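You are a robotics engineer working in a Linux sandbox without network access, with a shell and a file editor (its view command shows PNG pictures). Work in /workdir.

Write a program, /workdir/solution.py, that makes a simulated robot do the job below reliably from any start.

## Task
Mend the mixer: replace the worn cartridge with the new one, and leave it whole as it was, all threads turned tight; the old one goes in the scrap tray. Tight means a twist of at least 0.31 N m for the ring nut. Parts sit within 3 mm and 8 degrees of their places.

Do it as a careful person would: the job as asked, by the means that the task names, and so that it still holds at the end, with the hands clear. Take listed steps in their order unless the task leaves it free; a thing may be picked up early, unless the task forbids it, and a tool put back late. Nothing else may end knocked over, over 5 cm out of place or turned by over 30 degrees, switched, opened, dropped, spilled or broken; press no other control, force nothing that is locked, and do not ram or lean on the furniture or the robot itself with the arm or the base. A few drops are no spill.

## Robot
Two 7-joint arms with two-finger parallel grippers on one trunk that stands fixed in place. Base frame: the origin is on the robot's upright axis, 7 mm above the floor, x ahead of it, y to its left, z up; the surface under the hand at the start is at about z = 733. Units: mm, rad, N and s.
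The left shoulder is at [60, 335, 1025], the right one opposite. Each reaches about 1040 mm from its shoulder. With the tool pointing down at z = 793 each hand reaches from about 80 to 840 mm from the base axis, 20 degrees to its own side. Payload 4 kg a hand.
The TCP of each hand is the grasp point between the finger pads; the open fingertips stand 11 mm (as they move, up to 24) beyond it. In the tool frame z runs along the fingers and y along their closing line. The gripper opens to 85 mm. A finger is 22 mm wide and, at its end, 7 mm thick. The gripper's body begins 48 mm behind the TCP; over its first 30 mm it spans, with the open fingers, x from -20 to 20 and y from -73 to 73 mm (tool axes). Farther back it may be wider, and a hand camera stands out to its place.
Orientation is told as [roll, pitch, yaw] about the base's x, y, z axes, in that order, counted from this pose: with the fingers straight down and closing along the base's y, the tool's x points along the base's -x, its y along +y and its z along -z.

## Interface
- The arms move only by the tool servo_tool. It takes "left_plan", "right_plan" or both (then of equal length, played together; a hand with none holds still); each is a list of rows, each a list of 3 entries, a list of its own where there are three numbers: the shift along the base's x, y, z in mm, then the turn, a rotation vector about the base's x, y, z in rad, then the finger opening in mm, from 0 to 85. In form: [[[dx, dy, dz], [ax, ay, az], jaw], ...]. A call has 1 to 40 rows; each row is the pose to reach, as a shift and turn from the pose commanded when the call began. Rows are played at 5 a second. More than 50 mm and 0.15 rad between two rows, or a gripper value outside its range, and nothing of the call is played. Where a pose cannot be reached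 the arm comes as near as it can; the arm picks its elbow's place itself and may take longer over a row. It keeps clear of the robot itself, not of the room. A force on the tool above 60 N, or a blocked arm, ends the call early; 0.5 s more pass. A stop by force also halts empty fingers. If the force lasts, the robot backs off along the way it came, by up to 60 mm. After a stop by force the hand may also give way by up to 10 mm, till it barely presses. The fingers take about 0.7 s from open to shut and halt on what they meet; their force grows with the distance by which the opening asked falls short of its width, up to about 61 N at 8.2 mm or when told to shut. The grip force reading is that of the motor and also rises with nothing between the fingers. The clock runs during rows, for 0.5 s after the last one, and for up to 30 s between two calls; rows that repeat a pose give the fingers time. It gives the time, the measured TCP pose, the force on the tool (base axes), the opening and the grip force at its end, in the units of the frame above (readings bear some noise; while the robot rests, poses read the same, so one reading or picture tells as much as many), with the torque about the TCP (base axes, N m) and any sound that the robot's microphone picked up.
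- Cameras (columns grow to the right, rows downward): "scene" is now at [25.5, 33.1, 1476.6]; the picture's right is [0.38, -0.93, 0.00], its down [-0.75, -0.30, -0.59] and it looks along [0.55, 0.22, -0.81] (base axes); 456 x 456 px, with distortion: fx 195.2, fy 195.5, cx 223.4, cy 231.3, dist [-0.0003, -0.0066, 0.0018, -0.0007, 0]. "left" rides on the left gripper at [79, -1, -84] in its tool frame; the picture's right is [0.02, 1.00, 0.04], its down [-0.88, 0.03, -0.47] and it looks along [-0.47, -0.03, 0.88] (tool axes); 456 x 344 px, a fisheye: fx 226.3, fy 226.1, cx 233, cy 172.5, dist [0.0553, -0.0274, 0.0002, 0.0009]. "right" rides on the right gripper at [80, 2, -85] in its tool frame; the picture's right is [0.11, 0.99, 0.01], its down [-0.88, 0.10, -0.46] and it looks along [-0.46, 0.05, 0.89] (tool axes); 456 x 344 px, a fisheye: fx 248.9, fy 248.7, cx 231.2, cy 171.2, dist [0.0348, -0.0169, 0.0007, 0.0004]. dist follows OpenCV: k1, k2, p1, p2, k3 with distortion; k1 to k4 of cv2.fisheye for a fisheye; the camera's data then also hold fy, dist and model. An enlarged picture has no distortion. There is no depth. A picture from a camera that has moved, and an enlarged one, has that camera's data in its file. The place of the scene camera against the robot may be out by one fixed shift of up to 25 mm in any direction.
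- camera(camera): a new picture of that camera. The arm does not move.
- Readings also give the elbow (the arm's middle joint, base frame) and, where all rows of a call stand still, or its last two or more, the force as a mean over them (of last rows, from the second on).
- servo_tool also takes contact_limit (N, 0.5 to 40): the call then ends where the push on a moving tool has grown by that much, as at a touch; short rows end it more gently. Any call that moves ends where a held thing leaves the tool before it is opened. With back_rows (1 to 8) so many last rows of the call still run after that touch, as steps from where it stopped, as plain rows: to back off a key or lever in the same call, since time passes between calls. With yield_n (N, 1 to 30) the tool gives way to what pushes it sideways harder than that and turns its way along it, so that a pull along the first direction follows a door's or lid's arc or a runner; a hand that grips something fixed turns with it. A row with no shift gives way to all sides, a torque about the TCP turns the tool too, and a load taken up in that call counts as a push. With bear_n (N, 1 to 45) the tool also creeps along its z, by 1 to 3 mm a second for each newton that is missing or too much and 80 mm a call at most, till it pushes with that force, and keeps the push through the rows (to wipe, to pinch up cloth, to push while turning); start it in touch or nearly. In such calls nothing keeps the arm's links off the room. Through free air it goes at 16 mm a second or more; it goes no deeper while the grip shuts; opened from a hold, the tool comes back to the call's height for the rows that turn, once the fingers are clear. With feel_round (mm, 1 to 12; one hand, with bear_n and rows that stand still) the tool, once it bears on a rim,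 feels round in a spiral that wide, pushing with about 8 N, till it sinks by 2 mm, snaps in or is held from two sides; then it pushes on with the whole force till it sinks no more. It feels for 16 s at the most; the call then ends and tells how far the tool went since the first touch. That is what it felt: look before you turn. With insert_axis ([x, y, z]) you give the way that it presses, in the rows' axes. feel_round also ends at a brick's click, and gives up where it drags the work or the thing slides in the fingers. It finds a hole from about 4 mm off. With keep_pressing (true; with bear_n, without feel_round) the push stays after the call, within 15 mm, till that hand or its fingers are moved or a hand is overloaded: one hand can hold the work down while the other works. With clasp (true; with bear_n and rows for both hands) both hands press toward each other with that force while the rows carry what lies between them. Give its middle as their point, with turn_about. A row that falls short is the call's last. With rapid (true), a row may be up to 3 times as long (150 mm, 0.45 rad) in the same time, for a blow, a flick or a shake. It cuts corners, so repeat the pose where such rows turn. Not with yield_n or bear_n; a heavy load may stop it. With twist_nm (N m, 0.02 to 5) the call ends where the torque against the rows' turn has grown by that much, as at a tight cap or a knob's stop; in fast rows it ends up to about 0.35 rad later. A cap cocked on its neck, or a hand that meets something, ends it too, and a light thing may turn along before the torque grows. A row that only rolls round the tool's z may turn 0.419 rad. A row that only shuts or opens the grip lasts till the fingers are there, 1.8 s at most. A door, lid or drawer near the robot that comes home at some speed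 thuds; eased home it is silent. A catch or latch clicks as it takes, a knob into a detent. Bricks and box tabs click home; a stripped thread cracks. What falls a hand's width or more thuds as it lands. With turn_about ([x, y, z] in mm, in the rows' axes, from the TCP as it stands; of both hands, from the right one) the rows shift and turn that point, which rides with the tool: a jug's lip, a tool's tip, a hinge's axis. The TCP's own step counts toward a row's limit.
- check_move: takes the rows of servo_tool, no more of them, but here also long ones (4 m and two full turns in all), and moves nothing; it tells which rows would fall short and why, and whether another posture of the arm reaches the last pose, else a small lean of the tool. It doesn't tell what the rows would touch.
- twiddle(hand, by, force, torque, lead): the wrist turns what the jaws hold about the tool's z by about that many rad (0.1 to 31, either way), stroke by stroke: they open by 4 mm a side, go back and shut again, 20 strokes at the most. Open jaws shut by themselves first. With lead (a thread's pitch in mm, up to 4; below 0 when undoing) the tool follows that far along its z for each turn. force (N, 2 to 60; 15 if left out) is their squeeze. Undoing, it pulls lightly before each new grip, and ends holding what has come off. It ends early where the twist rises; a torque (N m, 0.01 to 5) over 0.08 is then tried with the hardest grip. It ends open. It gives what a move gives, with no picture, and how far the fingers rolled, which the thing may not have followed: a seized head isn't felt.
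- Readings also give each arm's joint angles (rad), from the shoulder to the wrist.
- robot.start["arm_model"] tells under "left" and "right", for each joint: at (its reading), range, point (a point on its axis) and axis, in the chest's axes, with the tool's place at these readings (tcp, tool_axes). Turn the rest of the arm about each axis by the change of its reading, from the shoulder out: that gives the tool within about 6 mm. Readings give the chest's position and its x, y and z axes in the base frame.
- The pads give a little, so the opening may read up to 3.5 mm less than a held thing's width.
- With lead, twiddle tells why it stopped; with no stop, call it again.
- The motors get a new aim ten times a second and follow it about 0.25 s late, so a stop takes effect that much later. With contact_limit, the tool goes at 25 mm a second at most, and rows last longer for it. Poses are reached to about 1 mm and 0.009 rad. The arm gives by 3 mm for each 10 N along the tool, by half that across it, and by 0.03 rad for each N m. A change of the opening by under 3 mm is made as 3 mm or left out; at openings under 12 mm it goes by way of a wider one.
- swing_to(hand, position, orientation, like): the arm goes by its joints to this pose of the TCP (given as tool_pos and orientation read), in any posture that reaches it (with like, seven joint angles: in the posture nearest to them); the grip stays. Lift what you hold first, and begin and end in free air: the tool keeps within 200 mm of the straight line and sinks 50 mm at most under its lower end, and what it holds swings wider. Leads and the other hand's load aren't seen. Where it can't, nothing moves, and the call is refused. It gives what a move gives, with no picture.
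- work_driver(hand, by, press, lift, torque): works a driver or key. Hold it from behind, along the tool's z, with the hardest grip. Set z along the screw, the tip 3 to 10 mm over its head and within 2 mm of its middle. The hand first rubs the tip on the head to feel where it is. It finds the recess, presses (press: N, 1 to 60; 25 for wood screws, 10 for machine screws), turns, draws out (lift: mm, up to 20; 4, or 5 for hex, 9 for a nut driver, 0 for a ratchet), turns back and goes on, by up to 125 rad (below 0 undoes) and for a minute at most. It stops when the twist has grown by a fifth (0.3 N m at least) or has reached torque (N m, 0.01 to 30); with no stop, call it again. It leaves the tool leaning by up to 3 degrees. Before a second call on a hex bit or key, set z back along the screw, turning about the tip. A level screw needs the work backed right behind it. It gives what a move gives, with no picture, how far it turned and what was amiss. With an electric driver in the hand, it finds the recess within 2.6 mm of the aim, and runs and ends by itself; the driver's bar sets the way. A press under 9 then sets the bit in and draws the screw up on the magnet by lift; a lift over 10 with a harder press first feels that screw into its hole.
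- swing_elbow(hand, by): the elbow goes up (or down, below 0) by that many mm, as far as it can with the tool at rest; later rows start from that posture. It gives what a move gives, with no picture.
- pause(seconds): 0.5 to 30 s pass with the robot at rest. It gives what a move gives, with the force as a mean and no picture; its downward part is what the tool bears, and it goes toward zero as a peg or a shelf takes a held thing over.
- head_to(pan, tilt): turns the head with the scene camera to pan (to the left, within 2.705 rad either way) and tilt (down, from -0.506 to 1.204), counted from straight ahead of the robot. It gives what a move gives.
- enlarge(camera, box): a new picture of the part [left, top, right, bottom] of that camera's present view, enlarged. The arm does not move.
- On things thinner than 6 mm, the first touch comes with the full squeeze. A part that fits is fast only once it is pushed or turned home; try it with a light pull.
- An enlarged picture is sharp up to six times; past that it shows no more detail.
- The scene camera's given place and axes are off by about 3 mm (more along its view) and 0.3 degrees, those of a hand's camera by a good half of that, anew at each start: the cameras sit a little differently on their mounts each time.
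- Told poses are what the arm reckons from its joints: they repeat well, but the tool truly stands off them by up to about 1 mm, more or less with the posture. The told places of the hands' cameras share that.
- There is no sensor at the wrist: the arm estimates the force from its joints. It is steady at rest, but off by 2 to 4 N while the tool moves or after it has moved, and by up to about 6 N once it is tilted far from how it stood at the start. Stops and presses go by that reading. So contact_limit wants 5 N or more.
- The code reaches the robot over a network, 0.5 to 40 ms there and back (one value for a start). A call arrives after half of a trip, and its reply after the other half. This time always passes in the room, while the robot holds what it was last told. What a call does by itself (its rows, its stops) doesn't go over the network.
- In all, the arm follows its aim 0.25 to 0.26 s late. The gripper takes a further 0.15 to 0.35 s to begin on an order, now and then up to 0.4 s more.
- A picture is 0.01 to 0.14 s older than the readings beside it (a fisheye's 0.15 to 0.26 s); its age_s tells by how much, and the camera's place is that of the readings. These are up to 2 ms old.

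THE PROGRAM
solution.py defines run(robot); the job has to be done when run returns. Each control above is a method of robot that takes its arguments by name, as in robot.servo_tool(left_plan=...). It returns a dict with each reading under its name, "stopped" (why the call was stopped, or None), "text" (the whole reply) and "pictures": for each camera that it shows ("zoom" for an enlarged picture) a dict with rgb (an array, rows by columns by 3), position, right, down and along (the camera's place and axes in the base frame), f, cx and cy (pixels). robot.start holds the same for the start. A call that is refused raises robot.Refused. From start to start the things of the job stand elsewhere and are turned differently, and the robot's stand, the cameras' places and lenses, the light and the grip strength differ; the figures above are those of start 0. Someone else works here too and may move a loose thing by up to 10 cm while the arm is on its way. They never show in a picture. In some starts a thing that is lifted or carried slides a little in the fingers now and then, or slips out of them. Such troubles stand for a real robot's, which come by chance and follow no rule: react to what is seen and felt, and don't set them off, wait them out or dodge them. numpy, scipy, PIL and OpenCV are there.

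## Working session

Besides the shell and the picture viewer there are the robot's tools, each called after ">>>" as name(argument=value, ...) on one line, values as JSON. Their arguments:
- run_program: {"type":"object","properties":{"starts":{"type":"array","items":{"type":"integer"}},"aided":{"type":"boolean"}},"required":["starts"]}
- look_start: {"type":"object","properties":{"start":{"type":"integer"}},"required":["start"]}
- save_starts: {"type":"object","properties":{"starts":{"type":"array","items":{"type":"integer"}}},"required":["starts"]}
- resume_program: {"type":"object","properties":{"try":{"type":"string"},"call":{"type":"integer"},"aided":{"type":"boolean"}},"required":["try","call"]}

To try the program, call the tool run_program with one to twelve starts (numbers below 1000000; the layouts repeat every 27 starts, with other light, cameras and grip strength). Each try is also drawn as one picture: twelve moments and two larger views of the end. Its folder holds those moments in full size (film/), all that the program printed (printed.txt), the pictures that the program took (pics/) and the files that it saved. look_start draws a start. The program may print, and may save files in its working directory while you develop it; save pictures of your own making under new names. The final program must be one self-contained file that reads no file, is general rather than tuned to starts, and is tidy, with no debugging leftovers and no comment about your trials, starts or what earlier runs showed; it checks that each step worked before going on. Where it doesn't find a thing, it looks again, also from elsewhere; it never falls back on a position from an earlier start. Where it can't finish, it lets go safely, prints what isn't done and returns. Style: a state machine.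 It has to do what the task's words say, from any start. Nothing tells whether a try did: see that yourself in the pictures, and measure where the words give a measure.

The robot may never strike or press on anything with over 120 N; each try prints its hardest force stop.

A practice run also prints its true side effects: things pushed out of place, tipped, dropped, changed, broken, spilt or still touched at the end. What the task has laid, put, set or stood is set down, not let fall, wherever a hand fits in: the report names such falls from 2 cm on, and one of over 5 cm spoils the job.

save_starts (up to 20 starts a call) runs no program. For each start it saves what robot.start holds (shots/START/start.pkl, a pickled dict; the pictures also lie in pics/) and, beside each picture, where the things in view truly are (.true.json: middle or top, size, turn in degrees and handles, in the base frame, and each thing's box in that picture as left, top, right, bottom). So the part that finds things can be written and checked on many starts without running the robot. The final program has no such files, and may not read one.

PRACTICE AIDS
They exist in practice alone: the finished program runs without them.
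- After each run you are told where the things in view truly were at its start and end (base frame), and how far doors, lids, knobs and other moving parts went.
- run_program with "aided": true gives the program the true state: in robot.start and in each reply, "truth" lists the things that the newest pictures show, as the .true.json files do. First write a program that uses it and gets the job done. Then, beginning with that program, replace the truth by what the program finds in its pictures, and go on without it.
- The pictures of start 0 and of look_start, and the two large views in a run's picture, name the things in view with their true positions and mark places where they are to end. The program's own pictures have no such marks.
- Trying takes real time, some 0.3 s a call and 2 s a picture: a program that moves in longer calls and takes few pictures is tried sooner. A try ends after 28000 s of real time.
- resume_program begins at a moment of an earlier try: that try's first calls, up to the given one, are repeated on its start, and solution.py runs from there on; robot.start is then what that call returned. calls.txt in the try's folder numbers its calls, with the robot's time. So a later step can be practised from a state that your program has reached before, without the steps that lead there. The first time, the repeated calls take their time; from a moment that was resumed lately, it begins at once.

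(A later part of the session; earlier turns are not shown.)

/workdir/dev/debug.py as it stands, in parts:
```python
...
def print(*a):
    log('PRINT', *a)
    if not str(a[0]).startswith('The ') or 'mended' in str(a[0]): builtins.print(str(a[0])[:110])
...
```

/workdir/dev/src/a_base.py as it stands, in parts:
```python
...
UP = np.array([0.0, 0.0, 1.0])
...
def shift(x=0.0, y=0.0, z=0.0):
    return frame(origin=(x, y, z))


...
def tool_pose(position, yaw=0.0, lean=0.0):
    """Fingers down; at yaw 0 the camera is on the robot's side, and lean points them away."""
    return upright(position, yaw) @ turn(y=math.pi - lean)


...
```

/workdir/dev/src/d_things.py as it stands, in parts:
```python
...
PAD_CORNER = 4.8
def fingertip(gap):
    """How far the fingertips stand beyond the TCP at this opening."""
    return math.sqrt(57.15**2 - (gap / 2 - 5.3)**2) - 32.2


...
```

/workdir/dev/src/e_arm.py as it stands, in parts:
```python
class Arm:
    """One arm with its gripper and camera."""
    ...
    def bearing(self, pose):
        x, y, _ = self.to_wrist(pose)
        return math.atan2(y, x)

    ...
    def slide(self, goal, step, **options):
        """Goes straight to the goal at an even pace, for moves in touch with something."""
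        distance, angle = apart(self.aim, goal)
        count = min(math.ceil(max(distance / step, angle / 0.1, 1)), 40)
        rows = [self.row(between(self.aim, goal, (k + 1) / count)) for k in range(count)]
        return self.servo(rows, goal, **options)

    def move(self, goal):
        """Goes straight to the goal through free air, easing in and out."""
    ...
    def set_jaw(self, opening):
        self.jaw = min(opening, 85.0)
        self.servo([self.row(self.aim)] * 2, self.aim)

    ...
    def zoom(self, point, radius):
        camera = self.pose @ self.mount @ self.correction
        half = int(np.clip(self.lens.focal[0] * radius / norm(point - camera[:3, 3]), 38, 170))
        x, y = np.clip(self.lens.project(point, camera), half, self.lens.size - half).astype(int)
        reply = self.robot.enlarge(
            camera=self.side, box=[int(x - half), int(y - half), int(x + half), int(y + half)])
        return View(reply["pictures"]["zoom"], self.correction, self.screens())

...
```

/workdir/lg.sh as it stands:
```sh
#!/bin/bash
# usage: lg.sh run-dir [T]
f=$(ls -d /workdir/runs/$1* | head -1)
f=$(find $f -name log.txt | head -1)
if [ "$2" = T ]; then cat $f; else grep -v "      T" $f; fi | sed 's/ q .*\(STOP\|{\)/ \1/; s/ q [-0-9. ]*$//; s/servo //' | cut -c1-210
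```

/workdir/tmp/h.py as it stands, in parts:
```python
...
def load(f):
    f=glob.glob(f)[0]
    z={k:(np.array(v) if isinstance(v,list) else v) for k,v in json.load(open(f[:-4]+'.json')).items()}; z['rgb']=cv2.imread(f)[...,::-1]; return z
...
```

```bash
cd /workdir && for s in 0 1 2 4 6 8 10 11 12; do echo "=== $s"; f=$(find runs/017_start$s -name log.txt); grep -v "      T" $f | grep -B4 -m1 " check " | cut -c1-520; done
```

```text
=== 0
 #13 swing l t15.5   -> 437.7 536.4 1100.2 | -0.004 -0.002 -0.942 F 1.2 0.5 -1.4 Tz -0.06 gap 85.0 q -0.1 0.3 0.5 1.4 -0.1 1.5 -1.6  
 #14 servo r t16.8 4x[0.0 0.0 30.0|0.00 0.00 0.00|85]  -> 469.4 32.5 1130.0 | 0.003 -0.396 0.000 F -1.1 0.8 -0.6 Tz -0.03 gap 85.0 q 1.0 0.4 0.1 1.2 0.3 1.3 2.2  
 #15 servo r t18.1 4x[0.0 0.0 -22.8|0.00 0.00 0.00|85]  -> 470.1 32.5 1106.7 | 0.002 -0.396 0.000 F -1.0 0.8 1.1 Tz 0.03 gap 85.0 q 1.0 0.4 0.1 1.3 0.3 1.2 2.2  
 #16 swing r t22.3   -> 437.5 -535.7 1099.8 | 0.002 0.003 -1.942 F -1.1 0.4 0.1 Tz 0.09 gap 85.0 q 1.8 -0.7 1.5 1.4 0.7 1.8 1.0  
 #17 check left hand would fall short: row 3, 4 (row 3: joint 6, 7 at its end (1 is at the shoulder); short by 30.0 mm and 1.082 rad; another posture of the arm reaches the last pose)
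=== 1
== pick_up worn cartridge call 155 t 259.3 cpu 21 size 0.9841 level 747.7
 #156 servo l t262.6 4x[0.0 0.0 30.0|0.00 0.00 0.00|39]  -> 519.7 -60.6 884.8 | -0.009 0.007 1.611 F -0.1 -1.4 -0.3 Tz -0.09 gap 39.1 q 0.3 1.1 -1.2 1.1 1.0 1.5 0.3  
 #157 servo l t265.3 11x[0.0 0.0 238.0|0.00 0.00 0.00|39]  -> 519.6 -60.4 1123.0 | -0.009 0.007 1.611 F -0.9 1.1 -1.2 Tz -0.06 gap 39.1 q 0.6 0.9 -1.1 0.3 0.9 2.0 0.6  
 #158 swing l t270.1   -> 437.2 536.2 1099.6 | 0.001 0.003 1.945 F 2.3 -3.6 0.9 Tz 0.05 gap 39.1 q -0.1 0.3 0.5 1.4 -0.1 1.5 1.8  
 #159 check right hand would fall short: row 3, 4 (row 3: joint 1 at its end (1 is at the shoulder); short by 23.0 mm and 0.122 rad; another posture of the arm reaches the last pose)
=== 2
== pick_up worn cartridge call 167 t 274.4 cpu 21 size 1.0204 level 744.4
 #168 servo l t277.7 4x[0.0 0.0 30.0|0.00 0.00 0.00|39]  -> 440.3 138.1 885.6 | -0.012 -0.012 2.068 F 1.0 0.9 0.3 Tz 0.2 gap 38.9 q -0.3 0.9 -1.3 1.8 0.9 1.3 -0.3  
 #169 servo l t280.2 10x[0.0 0.0 233.8|0.00 0.00 0.00|39]  -> 440.3 138.4 1119.3 | -0.012 -0.012 2.068 F 0.6 1.0 -0.3 Tz -0.07 gap 38.9 q -0.3 0.7 -1.5 1.3 0.7 1.8 -0.0  
 #170 swing l t286.6   -> 436.6 536.3 1100.0 | 0.002 -0.002 1.939 F 0.6 0.4 0.4 Tz 0.21 gap 38.9 q -0.1 0.3 0.5 1.4 -0.1 1.5 1.8  
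 #171 check right hand would fall short: row 2, 3 (row 2: joint 1 at its end (1 is at the shoulder); short by 191.0 mm and 0.646 rad; another posture of the arm reaches the last pose)
=== 4
== choose worn cartridge call 159 t 262.8 cpu 21 size 0.9679 level 743.9
PRINT The worn cartridge is in the scrap tray.
== choose new cartridge call 159 t 262.8 cpu 21 size 0.9679 level 743.9
== pick_up new cartridge call 159 t 262.8 cpu 21 size 0.9679 level 743.9
 #160 check left hand would fall short: row 3, 4 (row 3: joint 7 at its end (1 is at the shoulder); short by 18.0 mm and 1.187 rad; another posture of the arm reaches the last pose)
=== 6
 #13 swing r t20.8   -> 437.2 -536.3 1100.3 | 0.004 0.002 -1.937 F -0.9 -0.4 0.7 Tz -0.08 gap 85.2 q 1.8 -0.7 1.5 1.4 0.7 1.8 1.0  
 #14 servo l t22.1 4x[0.0 0.0 30.0|0.00 0.00 0.00|85]  -> 470.0 115.0 1130.0 | -0.003 -0.396 0.007 F 0.9 -1.2 -0.3 Tz 0.17 gap 85.2 q 0.3 0.1 -0.4 1.5 0.3 1.2 2.4  
 #15 servo l t23.4 4x[0.0 0.0 -19.7|0.00 0.00 0.00|85]  -> 469.9 114.9 1110.4 | -0.002 -0.396 0.005 F 0.4 -1.4 0.1 Tz 0.16 gap 85.2 q 0.3 0.1 -0.4 1.6 0.3 1.1 2.4  
 #16 swing l t26.4   -> 437.4 536.8 1100.2 | 0.000 0.004 1.942 F 2.1 -1.0 0.2 Tz 0.03 gap 85.2 q -0.1 0.3 0.5 1.4 -0.2 1.5 1.9  
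 #17 check right hand would fall short: row 3, 4 (row 3: joint 1 at its end (1 is at the shoulder); short by 56.0 mm and 0.314 rad; another posture of the arm reaches the last pose)
=== 8
== pick_up worn cartridge call 188 t 296.6 cpu 34 size 0.9802 level 738.0
 #189 servo l t300.0 4x[0.0 0.0 30.0|0.00 0.00 0.00|38]  -> 440.2 99.7 875.3 | 0.012 0.012 1.937 F 0.5 0.1 0.0 Tz -0.07 gap 38.1 q -0.2 0.9 -1.2 1.7 0.9 1.2 -0.1  {'stops so far': '2'}
 #190 servo l t302.7 11x[0.0 0.0 237.6|0.00 0.00 0.00|38]  -> 440.8 99.6 1112.9 | 0.012 0.012 1.937 F 2.6 1.5 -1.1 Tz -0.08 gap 38.1 q -0.2 0.6 -1.4 1.2 0.6 1.7 0.1  {'stops so far': '2'}
 #191 swing l t308.4   -> 437.3 536.3 1100.1 | 0.000 0.002 1.944 F 1.1 -1.9 -0.5 Tz 0.11 gap 38.1 q -0.1 0.3 0.5 1.4 -0.1 1.5 1.8  {'stops so far': '2'}
 #192 check right hand would fall short: row 2, 3 (row 2: joint 1 at its end (1 is at the shoulder); short by 123.0 mm and 0.471 rad; another posture of the arm reaches the last pose)
=== 10
 #13 swing l t15.6   -> 437.6 535.8 1100.3 | 0.000 0.003 -0.941 F -0.3 0.2 -1.9 Tz -0.09 gap 85.1 q -0.1 0.3 0.6 1.4 -0.2 1.5 -1.5  
 #14 servo r t16.9 4x[0.0 0.0 30.0|0.00 0.00 0.00|85]  -> 469.9 6.3 1130.1 | -0.002 -0.398 0.002 F -1.4 -1.1 -1.8 Tz 0.0 gap 85.1 q 0.9 0.3 0.1 1.3 0.3 1.3 2.3  
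 #15 servo r t18.0 3x[0.0 0.0 -11.1|0.00 0.00 0.00|85]  -> 470.3 6.0 1119.0 | -0.003 -0.398 0.002 F -2.2 -1.5 -2.1 Tz 0.15 gap 85.1 q 0.9 0.3 0.1 1.3 0.3 1.2 2.2  
 #16 swing r t22.3   -> 436.9 -536.1 1099.9 | 0.000 0.003 -1.946 F -0.9 -1.5 -0.4 Tz 0.07 gap 85.1 q 1.8 -0.7 1.5 1.4 0.7 1.8 1.0  
 #17 check left hand would fall short: row 3, 4 (row 3: joint 6, 7 at its end (1 is at the shoulder); short by 40.0 mm and 1.117 rad; another posture of the arm reaches the last pose)
=== 11
== choose worn cartridge call 154 t 254.8 cpu 21 size 0.9965 level 740.6
PRINT The worn cartridge is in the scrap tray.
== choose new cartridge call 154 t 254.8 cpu 21 size 0.9965 level 740.6
== pick_up new cartridge call 154 t 254.8 cpu 21 size 0.9965 level 740.6
 #155 check left hand would fall short: row 3, 4 (row 3: joint 7 at its end (1 is at the shoulder); short by 9.0 mm and 0.471 rad; another posture of the arm reaches the last pose)
=== 12
== pick_up worn cartridge call 160 t 266.1 cpu 21 size 0.9754 level 732.5
 #161 servo l t269.2 4x[0.0 0.0 30.0|0.00 0.00 0.00|38]  -> 480.3 99.6 870.0 | 0.000 -0.002 2.141 F 0.2 0.2 -2.4 Tz 0.05 gap 37.6 q -0.1 1.0 -1.3 1.6 1.0 1.3 -0.3  
 #162 servo l t271.9 11x[0.0 0.0 237.4|0.00 0.00 0.00|38]  -> 480.3 99.8 1107.5 | 0.000 -0.003 2.141 F -1.8 -1.2 -2.0 Tz 0.18 gap 37.6 q -0.1 0.7 -1.4 1.1 0.8 1.8 -0.1  
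 #163 swing l t278.1   -> 437.3 536.4 1099.8 | 0.000 0.002 1.939 F 0.9 -0.9 -0.2 Tz 0.02 gap 37.6 q -0.1 0.3 0.5 1.4 -0.1 1.5 1.8  
 #164 check right hand would fall short: row 2, 3 (row 2: joint 1 at its end (1 is at the shoulder); short by 161.0 mm and 0.541 rad; another posture of the arm reaches the last pose)
```

```bash
cd /workdir; python - <<'E'
import pickle
s=pickle.load(open('/workdir/shots/0/start.pkl','rb'))
import pprint; pprint.pprint(s['arm_model'], width=160)
E
```

```text
{'left': {'at': [0.05463, 0.19583, 0.47682, 1.35961, -0.08744, 1.60727, -2.72952],
          'axis': [[0.0, 0.0, -1.0],
                   [0.0546, 0.9985, 0.0],
                   [0.1944, -0.0106, 0.9809],
                   [-0.401, 0.9117, 0.0893],
                   [0.9161, 0.3994, 0.0365],
                   [-0.3997, 0.9166, 0.0021],
                   [-0.0007, 0.0019, -1.0]],
          'point': [[60.0, 330.0, -128.4],
                    [60.3, 335.4, 0.0],
                    [101.5, 339.5, 206.4],
                    [145.0, 331.4, 412.1],
                    [338.5, 408.9, 419.2],
                    [435.6, 451.0, 423.1],
                    [435.5, 451.2, 255.6]],
          'range': [[-3.05433, 3.05433],
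                    [-2.19911, 2.19911],
                    [-3.05433, 3.05433],
                    [0.03491, 2.53073],
                    [-3.05433, 3.05433],
                    [-2.04204, 2.04204],
                    [-3.05433, 3.05433]],
          'slides': [False, False, False, False, False, False, False],
          'tcp': [435.4, 451.5, 113.6],
          'tool_axes': [[-1.0, 0.0009, 0.0007], [0.0009, 1.0, 0.0019], [-0.0007, 0.0019, -1.0]]},
 'right': {'at': [0.90426, 0.41486, 0.08255, 1.32488, -0.03613, 1.4015, 2.31762],
           'axis': [[0.0, 0.0, 1.0],
                    [-0.786, 0.6182, 0.0],
                    [-0.2492, -0.3168, -0.9152],
                    [-0.7367, 0.6754, -0.0332],
                    [-0.6704, -0.723, 0.1668],
                    [-0.733, 0.6803, 0.0024],
                    [0.0007, -0.0029, 1.0]],
           'point': [[60.0, -330.0, -128.4],
                     [64.2, -333.3, 0.0],
                     [121.7, -270.6, 192.5],
                     [169.4, -199.7, 384.9],
                     [304.4, -44.7, 349.9],
                     [375.3, 32.0, 332.2],
                     [375.1, 32.6, 164.8]],
           'range': [[-3.05433, 3.05433],
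                     [-2.19911, 2.19911],
                     [-3.05433, 3.05433],
                     [0.03491, 2.53073],
                     [-3.05433, 3.05433],
                     [-2.04204, 2.04204],
                     [-3.05433, 3.05433]],
           'slides': [False, False, False, False, False, False, False],
           'tcp': [375.0, 33.0, 22.7],
           'tool_axes': [[-1.0, 0.0013, 0.0007], [0.0013, 1.0, 0.0029], [-0.0007, 0.0029, -1.0]]}}
```

```bash
cd /workdir && f=$(find runs/017_start5 -name log.txt); grep -B14 -A12 -m1 "was blocked" $f | cut -c1-260; echo; f=$(find runs/017_start8 -name log.txt); grep -B8 -A10 -m1 "was blocked" $f | cut -c1-260; grep -m1 -n "blocked" runs/017_start5/calls.txt
```

```text
== choose ring nut call 130 t 217.6 cpu 18 size 0.9876 level 734.3
PRINT The ring nut is on the table.
== choose worn cartridge call 130 t 217.6 cpu 18 size 0.9876 level 734.3
== take_off worn cartridge call 130 t 217.6 cpu 18 size 0.9876 level 734.3
 #132 servo l t219.8 7x[0.0 0.0 100.2|0.00 0.00 0.00|39]  -> 619.4 238.7 910.4 | 0.004 0.014 -1.998 F 0.0 -0.4 -1.8 Tz 0.08 gap 39.6 q -0.2 0.9 -0.9 1.2 0.7 1.3 -1.8  
 #133 servo l t223.6 16x[7.9 -95.0 -0.1|-0.00 0.02 -1.40|39]  -> 626.8 144.3 910.6 | -0.004 -0.003 2.885 F 0.0 2.8 -0.9 Tz 0.02 gap 39.6 q -0.1 1.0 -1.1 1.1 0.9 1.5 -0.6  
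 #134 servo l t227.3 16x[8.2 -95.3 -0.2|-0.00 0.00 -1.40|39]  -> 635.3 49.0 910.0 | 0.002 -0.002 1.487 F 0.5 2.5 0.5 Tz -0.05 gap 39.6 q 0.1 1.2 -1.3 0.8 1.1 1.6 0.8  
 #135 enlarge
    fit see_mixer sup 0.53 d [0.14 0.19 0.86] deg [0.04 0.07 0.03] at [635.37  48.74 733.97] yaw -95.0 cpu 0.2
    fit see_mounted sup 0.59 d [ 0.61 -0.    1.52] deg [ 0.06  0.25 -0.33] at [635.29  48.18 805.81] yaw -95.3 cpu 0.2
 #136 servo l t228.9 3x[0.1 -0.7 -5.5|-0.00 -0.00 -0.01|39]  -> 635.3 48.8 904.5 | 0.002 -0.002 1.478 F 2.1 0.8 -0.7 Tz 0.09 gap 39.6 q 0.1 1.2 -1.3 0.8 1.1 1.6 0.8  
 #137 servo l t231.1 8x[-0.0 -0.3 -37.9|-0.00 -0.00 0.00|39] {'contact_limit': 10} -> 635.7 48.4 866.0 | 0.002 -0.002 1.478 F -1.1 0.7 0.4 Tz 0.03 gap 39.6 q 0.1 1.2 -1.3 0.9 1.1 1.6 0.7  
 #138 servo l t232.6 2x[0.0 0.0 0.0|0.00 0.00 0.00|0]  -> 635.5 48.5 866.0 | 0.002 -0.002 1.478 F -1.5 -0.1 0.5 Tz 0.13 gap 22.4 q 0.1 1.2 -1.3 0.9 1.1 1.6 0.7  
== lift worn cartridge call 138 t 232.6 cpu 19 size 0.9876 level 734.3
 #139 servo l t235.2 8x[0.0 0.0 46.0|0.00 0.00 0.00|0]  -> 635.2 48.9 867.6 | 0.014 0.002 1.480 F 1.1 1.7 -3.3 Tz -0.09 gap 22.4 q 0.1 1.2 -1.2 0.9 1.1 1.6 0.7 STOP stopped in row 8 (left hand): the arm was blocked; the comma {'stops so far': '1'}
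      T worn cartridge [635.0, 47.0, 842.0] -95.0 0 [807.0, 877.0]
PRINT Setback in LIFT: stopped in row 8 (left hand): the arm was blocked; the commanded pose is now the measured one
== recover worn cartridge call 139 t 235.2 cpu 19 size 0.9876 level 734.3
 #140 servo l t237.8 8x[0.0 0.0 46.0|0.00 0.00 0.00|0]  -> 635.3 48.9 868.5 | 0.024 0.005 1.484 F 4.1 1.6 -2.7 Tz -0.21 gap 22.4 q 0.1 1.2 -1.2 0.9 1.1 1.6 0.8 STOP stopped in row 8 (left hand): the arm was blocked; the comma {'stops so far': '2'}
      T worn cartridge [635.0, 47.0, 843.0] -95.0 1 [807.0, 878.0]
== choose worn cartridge call 140 t 237.8 cpu 19 size 0.9876 level 734.3
== scrap worn cartridge call 140 t 237.8 cpu 19 size 0.9876 level 734.3
 #142 servo l t239.8 5x[0.0 0.0 48.7|0.00 0.00 0.00|0]  -> 635.9 49.0 869.3 | 0.040 0.009 1.487 F 2.7 -0.3 -2.4 Tz 0.1 gap 22.4 q 0.1 1.2 -1.2 0.8 1.1 1.6 0.8 STOP stopped in row 5 (left hand): the arm was blocked; the comma {'stops so far': '3'}
      T worn cartridge [635.0, 47.0, 843.0] -94.0 1 [808.0, 879.0]
PRINT Setback in SCRAP: stopped in row 5 (left hand): the arm was blocked; the commanded pose is now the measured one
== recover worn cartridge call 142 t 239.8 cpu 19 size 0.9876 level 734.3
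 #143 servo l t242.5 8x[0.0 0.0 46.0|0.00 0.00 0.00|0]  -> 636.5 49.0 869.6 | 0.050 0.014 1.492 F 3.0 -0.1 -2.3 Tz -0.14 gap 22.4 q 0.1 1.2 -1.2 0.8 1.0 1.6 0.8 STOP stopped in row 8 (left hand): the arm was blocked; the comma {'stops so far': '4'}

 #172 servo l t273.7 2x[-0.2 -0.2 -0.0|0.00 -0.00 -0.00|38]  -> 722.9 171.6 912.6 | 0.002 0.003 1.458 F 1.0 1.2 1.4 Tz -0.04 gap 38.1 q 0.0 1.2 -1.2 0.5 1.1 1.7 1.2  
 #173 enlarge
    fit see_mixer sup 0.57 d [0.87 0.05 1.02] deg [0.01 0.06 0.03] at [722.83 170.85 737.75] yaw -96.7 cpu 0.2
    fit see_mounted sup 0.60 d [ 0.49 -0.19  1.17] deg [ 0.31  0.4  -0.14] at [722.81 170.54 808.71] yaw -96.8 cpu 0.2
 #174 servo l t275.4 3x[-0.1 -1.1 -5.6|0.00 -0.00 -0.00|38]  -> 723.0 169.6 907.1 | 0.002 -0.005 1.449 F 0.5 0.4 3.8 Tz 0.07 gap 38.1 q 0.0 1.2 -1.2 0.5 1.1 1.7 1.2  
 #175 servo l t277.5 8x[-0.1 0.5 -37.9|-0.00 -0.00 0.00|38] {'contact_limit': 10} -> 722.7 170.9 869.1 | 0.002 -0.005 1.449 F 0.6 -0.1 1.4 Tz 0.09 gap 38.1 q -0.0 1.3 -1.2 0.6 1.1 1.6 1.1  
 #176 servo l t279.0 2x[0.0 0.0 0.0|0.00 0.00 0.00|0]  -> 722.8 170.2 869.1 | 0.002 0.003 1.448 F 0.3 0.4 1.3 Tz 0.24 gap 22.5 q -0.0 1.3 -1.2 0.6 1.1 1.6 1.1  
== lift worn cartridge call 176 t 279.0 cpu 32 size 0.9802 level 738.0
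 #177 servo l t281.6 8x[0.0 0.0 46.0|0.00 0.00 0.00|0]  -> 722.5 170.4 876.3 | 0.011 0.003 1.450 F 1.6 -0.6 -3.1 Tz -0.02 gap 22.5 q 0.0 1.3 -1.2 0.6 1.1 1.6 1.2 STOP stopped in row 8 (left hand): the arm was blocked; the comma {'stops so far': '1'}
      T worn cartridge [722.0, 170.0, 849.0] -97.0 0 [814.0, 885.0]
PRINT Setback in LIFT: stopped in row 8 (left hand): the arm was blocked; the commanded pose is now the measured one
== recover worn cartridge call 177 t 281.6 cpu 32 size 0.9802 level 738.0
 #178 servo l t284.3 8x[0.0 0.0 46.0|0.00 0.00 0.00|0]  -> 722.7 170.5 885.4 | 0.028 0.009 1.454 F 3.2 -0.5 -2.3 Tz -0.13 gap 22.5 q 0.0 1.3 -1.2 0.5 1.0 1.7 1.2 STOP stopped in row 8 (left hand): the arm was blocked; the comma {'stops so far': '2'}
      T worn cartridge [722.0, 170.0, 858.0] -96.0 0 [823.0, 894.0]
== choose worn cartridge call 178 t 284.3 cpu 32 size 0.9802 level 738.0
== park worn cartridge call 178 t 284.3 cpu 32 size 0.9802 level 738.0
 #180 servo l t285.7 4x[0.0 0.0 36.0|0.00 0.00 0.00|0]  -> 722.3 170.6 921.9 | 0.031 0.007 1.454 F 0.4 -0.7 -0.5 Tz -0.1 gap 22.5 q 0.1 1.2 -1.1 0.4 1.0 1.8 1.3  {'stops so far': '2'}
      T worn cartridge [722.0, 170.0, 895.0] -96.0 0 [859.0, 930.0]
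 #181 servo l t288.8 13x[-282.4 -70.0 -0.2|0.00 -0.02 0.52|0]  -> 439.9 100.6 921.4 | 0.003 0.007 1.977 F 2.9 1.3 0.1 Tz -0.13 gap 22.5 q -0.2 0.8 -1.3 1.7 0.8 1.3 -0.1  {'stops so far': '2'}
```

```bash
cd /workdir && f=$(find runs/017_start3 -name log.txt); head -60 $f | cut -c1-240
```

```text
== prepare lever call 0 t 0 cpu 0 size 1.0000 level 733.0
 #1 enlarge
      T new cartridge [571.0, -33.0, 778.0] 13.0 0 [743.0, 813.0]
      T mixer lever [701.0, 96.0, 874.0] -96.0 3 [857.0, 892.0]
      T dome cover [698.0, 66.0, 847.0] -96.0 0 [837.0, 857.0]
      T scrap tray [581.0, -167.0, 756.0] -170.0 0 [743.0, 770.0]
 #2 enlarge
    fit calibrate sup 0.79 d [-1.91  1.21 -0.48] deg [-0.11 -0.01 -0.  ] at [ 354.82  131.27 1168.39] yaw 0.1 cpu 0.3
 #3 enlarge
 #4 enlarge
    fit calibrate sup 0.89 d [-0.75  0.64  1.03] deg [ 0.03  0.05 -0.06] at [ 416.18 -196.71 1079.2 ] yaw -0.1 cpu 0.2
 #5 servo l t2.6 7x[117.1 0.0 -67.9|0.00 -0.40 0.00|85]  -> 469.6 130.5 1100.1 | 0.002 -0.400 0.002 F -1.4 0.3 -0.9 Tz -0.14 gap 85.1 q 0.6 0.1 -0.1 1.7 0.3 1.1 2.4  
 #6 servo r t4.3 6x[54.5 0.0 19.7|-0.00 -0.40 0.00|85]  -> 470.2 -197.3 1100.1 | -0.001 -0.400 0.000 F -0.5 0.3 0.5 Tz -0.19 gap 85.1 q -0.2 0.1 -0.7 1.7 0.2 1.0 2.6  
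== survey lever call 6 t 4.3 cpu 1 size 1.0000 level 733.0
 #7 camera
 #8 camera
    fit find_mixer sup 0.41 d [12.86  2.01  4.33] deg [0. 0. 0.] at [698.86  66.01 737.33] yaw -0.0 cpu 0.5
    fit find_mixer sup 0.47 d [ 0.25  0.71 -0.32] deg [0.   0.   0.56] at [699.54  65.68 737.01] yaw -96.4 cpu 0.3
 #9 camera
 #10 enlarge
    fit see_part sup 0.66 d [ 9.31  8.27 -1.86] deg [0. 0. 0.] at [573.37 -30.47 735.15] yaw -0.0 cpu 0.3
    fit see_part sup 0.67 d [ 0.13  0.12 -0.28] deg [0.   0.   0.14] at [573.5  -30.36 734.88] yaw 13.9 cpu 0.2
== measure lever call 10 t 4.3 cpu 6 size 1.0000 level 737.0
 #11 servo l t10.5 4x[0.0 0.0 30.0|0.00 0.00 0.00|85]  -> 469.8 130.4 1130.0 | 0.000 -0.400 0.002 F -0.2 -0.2 -0.3 Tz -0.37 gap 85.1 q 0.6 0.1 -0.1 1.6 0.3 1.2 2.5  
 #12 servo l t11.8 4x[0.0 0.0 -18.0|0.00 0.00 0.00|85]  -> 470.0 130.4 1111.9 | 0.002 -0.400 0.002 F -0.7 1.3 0.5 Tz 0.01 gap 85.1 q 0.5 0.1 -0.1 1.6 0.3 1.1 2.5  
 #13 swing l t14.3   -> 437.3 536.0 1099.9 | -0.001 0.002 1.941 F 1.0 0.9 0.2 Tz -0.02 gap 85.1 q -0.1 0.3 0.6 1.4 -0.2 1.5 1.9  
 #14 servo r t15.7 4x[0.0 0.0 30.0|0.00 0.00 0.00|85]  -> 469.8 -197.1 1130.1 | -0.001 -0.400 -0.002 F 0.7 0.5 -1.4 Tz -0.2 gap 85.1 q -0.3 0.0 -0.7 1.6 0.2 1.1 2.6  
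 #15 servo r t17.0 4x[0.0 0.0 -18.1|0.00 0.00 0.00|85]  -> 469.8 -197.6 1112.0 | -0.001 -0.400 -0.002 F 0.8 -0.4 1.4 Tz 0.09 gap 85.1 q -0.2 0.0 -0.7 1.7 0.2 1.1 2.6  
 #16 swing r t23.2   -> 437.8 -536.2 1100.0 | 0.000 0.003 -1.941 F 0.2 -0.1 1.9 Tz 0.07 gap 85.1 q 1.8 -0.7 1.5 1.4 0.7 1.8 1.0  
 #18 servo l t27.8 20x[194.1 -442.1 0.0|0.00 0.00 -0.48|85]  -> 631.9 94.4 1099.6 | 0.000 -0.002 1.461 F 0.8 1.0 0.6 Tz 0.11 gap 85.1 q 0.4 0.9 0.3 0.3 -0.3 2.0 1.3  
      T tap leaflet [938.0, -8.0, 872.0] -83.0 0 [743.0, 1000.0]
 #19 servo l t29.9 8x[67.9 -28.5 -163.1|-0.00 0.00 -0.00|85]  -> 699.4 65.7 936.6 | 0.000 -0.002 1.461 F 1.1 0.4 -0.3 Tz 0.05 gap 85.1 q 0.4 1.1 0.3 0.3 -0.3 1.7 1.3  
 #20 enlarge
 #21 servo l t30.8 2x[-0.0 0.0 0.0|0.00 0.00 0.00|85]  -> 699.5 65.7 936.9 | 0.000 -0.002 1.461 F 0.9 0.4 -0.3 Tz 0.03 gap 85.1 q 0.4 1.1 0.3 0.3 -0.3 1.7 1.3  
 #22 enlarge
 #23 servo l t31.8 2x[-0.0 -0.0 -0.1|-0.00 0.00 -0.00|85]  -> 699.4 65.7 936.8 | 0.000 -0.002 1.461 F 0.8 0.2 -0.3 Tz 0.03 gap 85.1 q 0.4 1.1 0.3 0.3 -0.3 1.7 1.3  
    fit see_mixer sup 0.62 d [-2.71 -1.23 -0.54] deg [0.01 0.17 0.77] at [698.67  68.82 736.48] yaw -95.7 cpu 0.6
    fit see_mixer sup 0.62 d [-0.01  0.   -0.01] deg [0.01 0.17 0.2 ] at [698.68  68.82 736.47] yaw -95.7 cpu 0.3
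    fit see_mixer sup 0.62 d [0.29 0.1  0.74] deg [ 0.09  0.14 -0.02] at [698.89  68.45 737.21] yaw -95.7 cpu 0.6
    fit see_mixer sup 0.62 d [0.01 0.   0.01] deg [0.09 0.14 0.18] at [698.89  68.45 737.22] yaw -95.7 cpu 0.3
PRINT Setback in MEASURE: two views of the mixer disagree
== survey lever call 23 t 31.8 cpu 10 size 1.0000 level 737.0
 #24 camera
 #25 camera
    fit find_mixer sup 0.41 d [ 7.16 -8.03 -0.6 ] deg [0. 0. 0.] at [699.16  67.97 736.42] yaw -0.0 cpu 0.2
    fit find_mixer sup 0.54 d [-0.04 -0.11  0.03] deg [ 0.    0.   -0.81] at [699.05  68.02 736.44] yaw -95.5 cpu 0.2
 #26 camera
 #27 camera
 #29 servo l t40.5 8x[-55.3 22.9 139.7|0.00 0.00 0.00|85]  -> 644.3 88.8 1076.7 | 0.000 -0.002 1.461 F -0.3 0.8 0.5 Tz 0.02 gap 85.1 q 0.4 0.9 0.3 0.3 -0.2 1.9 1.3  
 #30 servo l t42.6 8x[-144.2 -88.7 -0.1|-0.00 0.00 -0.60|85]  -> 499.3 -0.1 1076.1 | -0.003 0.000 0.852 F -0.2 0.2 -0.2 Tz 0.04 gap 85.1 q 0.7 0.6 0.2 1.0 -0.1 1.6 1.7  
 #31 servo l t43.5 2x[0.4 0.1 0.2|0.00 0.00 0.00|85]  -> 500.0 -0.3 1076.5 | -0.002 0.000 0.853 F -0.3 0.9 -0.3 Tz 0.01 gap 85.1 q 0.7 0.6 0.2 0.9 -0.1 1.6 1.7  
 #32 camera
== measure lever call 32 t 43.5 cpu 13 size 1.0000 level 736.4
 #34 servo l t45.9 8x[145.0 90.3 0.0|0.00 0.00 0.62|85]  -> 645.2 90.5 1076.3 | 0.002 0.000 1.475 F -0.3 0.8 -0.3 Tz -0.11 gap 85.1 q 0.4 0.9 0.3 0.3 -0.3 1.9 1.3  
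 #35 servo l t48.0 8x[54.0 -22.3 -140.3|-0.00 -0.00 -0.00|85]  -> 698.9 68.0 936.3 | 0.000 0.000 1.475 F -0.5 0.4 0.8 Tz 0.03 gap 85.1 q 0.4 1.1 0.3 0.3 -0.2 1.7 1.3  
 #36 enlarge
 #37 servo l t49.0 2x[0.0 0.0 0.0|0.00 -0.00 0.00|85]  -> 698.8 68.1 936.6 | 0.000 0.000 1.475 F -0.1 0.5 0.9 Tz 0.04 gap 85.1 q 0.4 1.1 0.3 0.3 -0.2 1.7 1.3  
 #38 enlarge
 #39 servo l t49.9 2x[0.1 -0.0 -0.2|-0.00 0.00 -0.00|85]  -> 698.8 68.1 936.5 | 0.000 0.000 1.475 F -0.3 0.6 0.9 Tz 0.03 gap 85.1 q 0.4 1.1 0.3 0.3 -0.2 1.7 1.3  
    fit see_mixer sup 0.61 d [-0.23 -0.34  0.04] deg [ 0.01  0.16 -0.11] at [698.8   68.58 736.48] yaw -95.6 cpu 0.5
```

View /workdir/runs/017_start5/film.png

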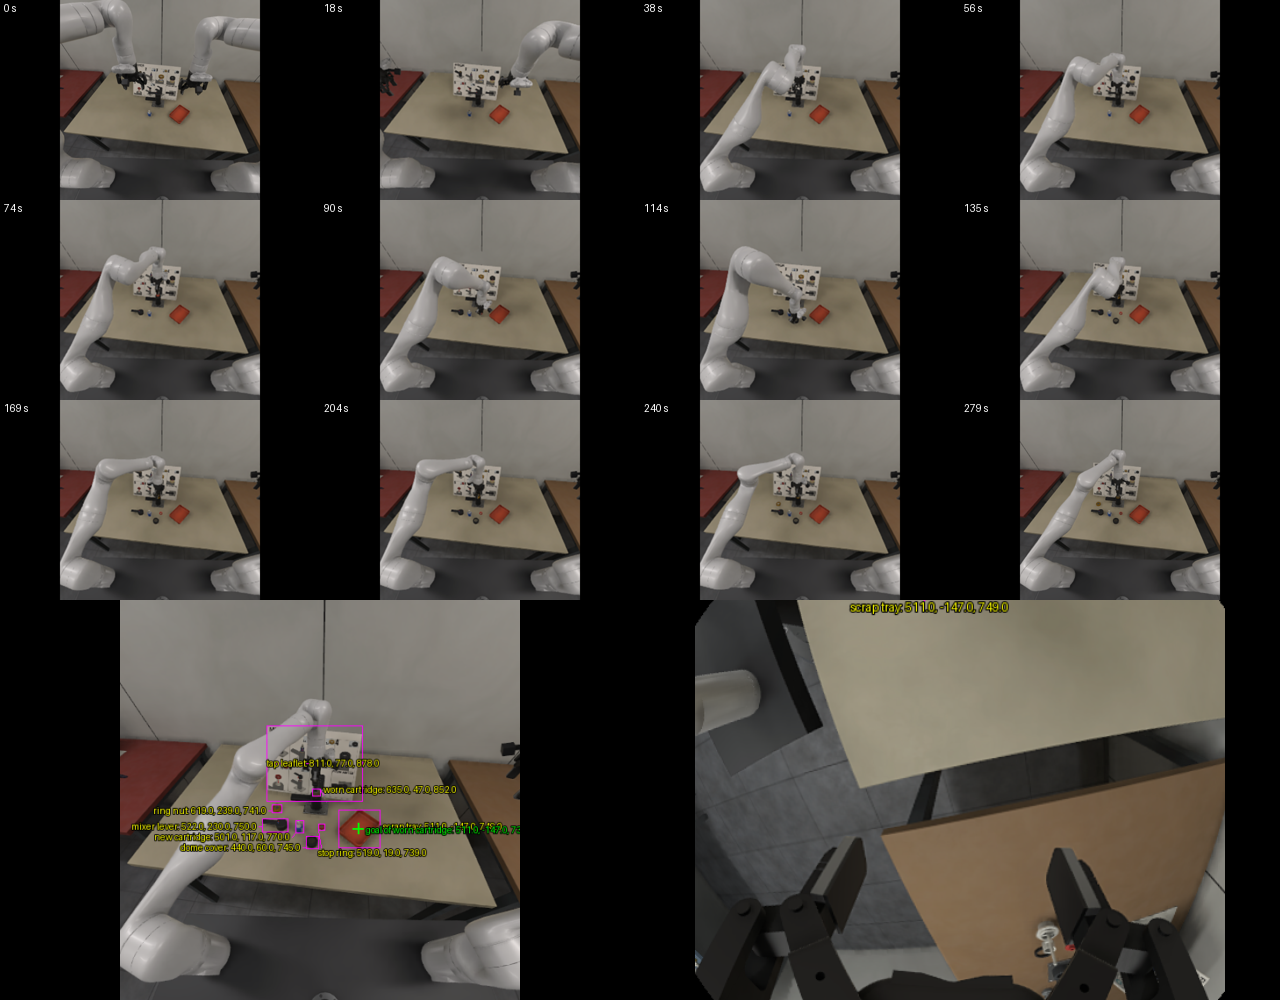

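```bash
cd /workdir && cat > solution.py <<'E'
import numpy as np
def run(robot):
    def show(tag, r):
        t=[x for x in (r.get('truth') or []) if x['name']=='worn cartridge' and 'centre' in x]
        print(tag, r['time_s'], r['left_tool_pos'], r['left_orientation'], 'F', r['left_wrist_force'], 'T', r['left_torque'], r['stopped'] or '', [(x['centre'],x['tilt']) for x in t])
    show('s', robot.start)
    for k in range(16):
        r=robot.servo_tool(left_plan=[[[0,0,3],[0,0,0],0]]*3)
        show(k, r)
E
```

```text
(no output)
```

>>> resume_program(try="017_start5", call=138, aided=true)

```text
start 5: the program ran to its end; ended at 251 s after 16 calls; force stops 0; side effects: mixer worn is still touched; picture: runs/018_start5/film.png
truly, at the start (base frame, mm): new cartridge middle [501.0, 117.0, 770.0], turned -125.0 degrees; mixer lever middle [638.0, 78.0, 867.0], turned -95.0 degrees; dome cover middle [635.0, 48.0, 839.0], turned -95.0 degrees; scrap tray top [511.0, -147.0, 739.0], turned 48.0 degrees; scrap tray middle [511.0, -147.0, 749.0], turned 48.0 degrees
truly, at the end (base frame, mm): new cartridge middle [501.0, 117.0, 770.0], turned -125.0 degrees; stop ring middle [519.0, 19.0, 739.0], turned -125.0 degrees; mixer lever middle [522.0, 230.0, 750.0], turned -95.0 degrees; ring nut middle [619.0, 239.0, 741.0], turned -50.0 degrees; dome cover middle [440.0, 60.0, 745.0], turned -125.0 degrees; scrap tray top [511.0, -147.0, 739.0], turned 48.0 degrees; tap leaflet middle [811.0, 77.0, 878.0], turned -99.0 degrees; scrap tray middle [511.0, -147.0, 749.0], turned 48.0 degrees
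s 232.6 [635.3, 48.4, 866.1] [0.002, -0.002, 1.478] F [-1.5, -0.1, 0.5] T [-0.12, -0.29, 0.13]  []
0 233.7 [635.3, 48.4, 866.1] [0.002, -0.002, 1.478] F [0.2, 0.2, -6.8] T [-0.22, -0.11, -0.17]  []
1 234.8 [635.3, 48.4, 866.1] [0.002, -0.002, 1.478] F [0.5, -0.7, -13.0] T [-0.08, -0.1, 0.11]  []
2 235.9 [635.3, 48.4, 866.1] [0.003, -0.002, 1.478] F [1.9, -0.9, -17.4] T [-0.14, -0.2, 0.02]  []
3 237.0 [635.4, 48.4, 866.2] [0.005, -0.002, 1.479] F [3.7, -1.2, -18.0] T [-0.16, -0.24, 0.03]  []
4 238.1 [635.4, 48.4, 866.4] [0.009, -0.003, 1.479] F [4.2, -0.1, -18.2] T [-0.18, -0.34, 0.01]  []
5 239.2 [635.3, 48.7, 866.8] [0.011, 0.0, 1.48] F [5.8, -1.8, -18.8] T [-0.16, -0.4, 0.07]  []
6 240.3 [635.3, 48.6, 866.8] [0.011, -0.002, 1.48] F [7.4, -1.0, -19.5] T [-0.21, -0.51, 0.06]  []
7 241.5 [635.3, 48.6, 866.9] [0.011, -0.002, 1.48] F [8.6, -1.6, -20.0] T [-0.19, -0.66, 0.03]  []
8 242.6 [635.3, 48.7, 866.9] [0.012, 0.0, 1.48] F [10.2, -2.0, -20.5] T [-0.2, -0.72, 0.04]  []
9 243.7 [635.3, 48.7, 867.1] [0.014, 0.0, 1.481] F [10.8, -2.4, -20.5] T [-0.21, -0.8, 0.06]  []
10 244.8 [635.1, 48.8, 867.3] [0.016, 0.0, 1.481] F [11.9, -2.5, -21.1] T [-0.21, -0.83, 0.08]  []
11 246.4 [634.7, 48.7, 867.5] [0.012, 0.0, 1.481] F [1.2, 0.6, -5.3] T [-0.11, -0.2, 0.07] stopped in row 3 (left hand): the arm was blocked; the commanded pose is now the measured one []
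12 247.5 [634.8, 48.7, 867.5] [0.012, 0.002, 1.481] F [3.0, 0.6, -7.5] T [-0.25, -0.2, -0.1]  []
13 248.6 [634.8, 48.7, 867.5] [0.012, 0.002, 1.481] F [4.1, -0.7, -11.7] T [-0.11, -0.13, 0.06]  []
14 249.8 [634.8, 48.7, 867.5] [0.014, 0.002, 1.481] F [4.9, -1.1, -16.0] T [-0.19, -0.24, 0.0]  []
15 250.9 [634.7, 48.8, 867.7] [0.016, 0.002, 1.481] F [6.3, -0.8, -19.1] T [-0.28, -0.24, 0.03]  []
```

```bash
cd /workdir
cat dev/src/[a-e]*.py > solution.py; cat >> solution.py <<'E'
def run(robot):
    robot.start['pictures']=robot.camera(camera='left')['pictures']
    arm=Arm(robot,'left'); arm.jaw=39
    def show(tag, r):
        print(tag, r['time_s'], r['left_tool_pos'], r['left_orientation'], 'F', r['left_wrist_force'], 'T', r['left_torque'], r['stopped'] or '', r['left_joint angles'] if tag in (0,15) else '')
    p=np.array([635.3,48.2,805.3+41+6.2*math.sin(0.6)])
    b=arm.bearing(arm.pose)
    tool=tool_pose(p,b+math.pi,-0.6)@shift(z=-(fingertip(22.6)-PAD_CORNER))
    arm.move(shift(z=46)@tool)
    v=arm.zoom(p,58)
    arm.slide(tool,5,contact_limit=10)
    arm.set_jaw(0)
    for k in range(16):
        r=robot.servo_tool(left_plan=[[[0,0,2 if k<8 else 4],[0,0,0],0]]*3)
        show(k, r)
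    v=arm.zoom(p+40*UP,58)
E
```

```text
(no output)
```

>>> resume_program(try="017_start5", call=135, aided=true)

```text
start 5: the program ran to its end; ended at 253 s after 22 calls; force stops 0; side effects: mixer worn is still touched; picture: runs/019_start5/film.png
truly, at the start (base frame, mm): new cartridge middle [501.0, 117.0, 770.0], turned -125.0 degrees; mixer lever middle [638.0, 78.0, 867.0], turned -95.0 degrees; dome cover middle [635.0, 48.0, 839.0], turned -95.0 degrees; scrap tray top [511.0, -147.0, 739.0], turned 48.0 degrees; scrap tray middle [511.0, -147.0, 749.0], turned 48.0 degrees
truly, at the end (base frame, mm): new cartridge middle [501.0, 117.0, 770.0], turned -125.0 degrees; stop ring middle [519.0, 19.0, 739.0], turned -125.0 degrees; mixer lever middle [522.0, 230.0, 750.0], turned -95.0 degrees; ring nut middle [619.0, 239.0, 741.0], turned -50.0 degrees; dome cover middle [440.0, 60.0, 745.0], turned -125.0 degrees; worn cartridge middle [635.0, 47.0, 889.0], turned -95.0 degrees; scrap tray top [511.0, -147.0, 739.0], turned 48.0 degrees; tap leaflet middle [811.0, 77.0, 878.0], turned -99.0 degrees; scrap tray middle [511.0, -147.0, 749.0], turned 48.0 degrees
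0 236.0 [625.1, 53.1, 865.4] [-0.002, 0.597, 2.686] F [-1.4, 2.3, -4.8] T [-0.48, -0.08, -0.08]  [-0.106, 0.873, -0.932, 1.773, 1.569, 0.614, -1.26]
1 237.1 [625.2, 53.1, 865.4] [-0.001, 0.595, 2.686] F [-2.8, 2.6, -10.8] T [-0.4, 0.04, -0.14]  
2 238.2 [625.3, 53.0, 865.5] [0.0, 0.59, 2.686] F [-2.8, 3.1, -14.4] T [-0.33, 0.13, -0.25]  
3 239.3 [625.5, 53.0, 865.7] [0.0, 0.588, 2.688] F [-1.8, 3.4, -17.8] T [-0.33, 0.14, -0.2]  
4 240.4 [625.8, 52.9, 866.6] [0.0, 0.585, 2.688] F [-1.2, 2.7, -19.8] T [-0.17, 0.2, -0.15]  
5 241.5 [625.6, 52.7, 868.7] [0.0, 0.585, 2.688] F [-1.2, 1.5, -20.3] T [-0.06, 0.2, -0.11]  
6 242.7 [625.5, 52.8, 870.4] [0.0, 0.585, 2.688] F [-1.0, 1.7, -22.0] T [-0.11, 0.11, -0.18]  
7 243.8 [625.5, 52.6, 872.3] [0.0, 0.585, 2.688] F [-1.0, 1.1, -21.9] T [0.04, 0.08, -0.07]  
8 245.0 [625.5, 52.8, 894.3] [0.002, 0.606, 2.688] F [-0.1, 1.2, -1.9] T [-0.34, -0.06, -0.13]  
9 246.1 [625.1, 53.3, 892.8] [0.003, 0.608, 2.688] F [1.6, -0.5, -1.7] T [-0.38, -0.13, -0.19]  
10 247.2 [624.7, 53.3, 896.5] [0.002, 0.602, 2.686] F [-1.8, 1.6, -0.8] T [-0.39, -0.19, -0.16]  
11 248.3 [624.4, 53.4, 900.2] [0.002, 0.602, 2.686] F [-0.4, 2.5, -2.1] T [-0.59, -0.11, -0.31]  
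12 249.4 [625.2, 53.2, 902.1] [0.002, 0.602, 2.686] F [-2.1, 0.1, 0.2] T [-0.09, 0.03, -0.1]  
13 250.5 [625.3, 53.9, 906.1] [0.002, 0.602, 2.686] F [-2.5, 2.4, 0.0] T [-0.26, -0.15, -0.22]  
14 251.7 [625.0, 53.5, 909.8] [0.002, 0.602, 2.686] F [-0.6, -0.4, -2.4] T [-0.06, -0.08, -0.02]  
15 252.8 [624.9, 53.5, 913.7] [0.002, 0.602, 2.686] F [-1.2, 0.2, -1.4] T [-0.16, -0.15, -0.07]  [-0.154, 0.813, -1.019, 1.733, 1.401, 0.668, -1.1]
```

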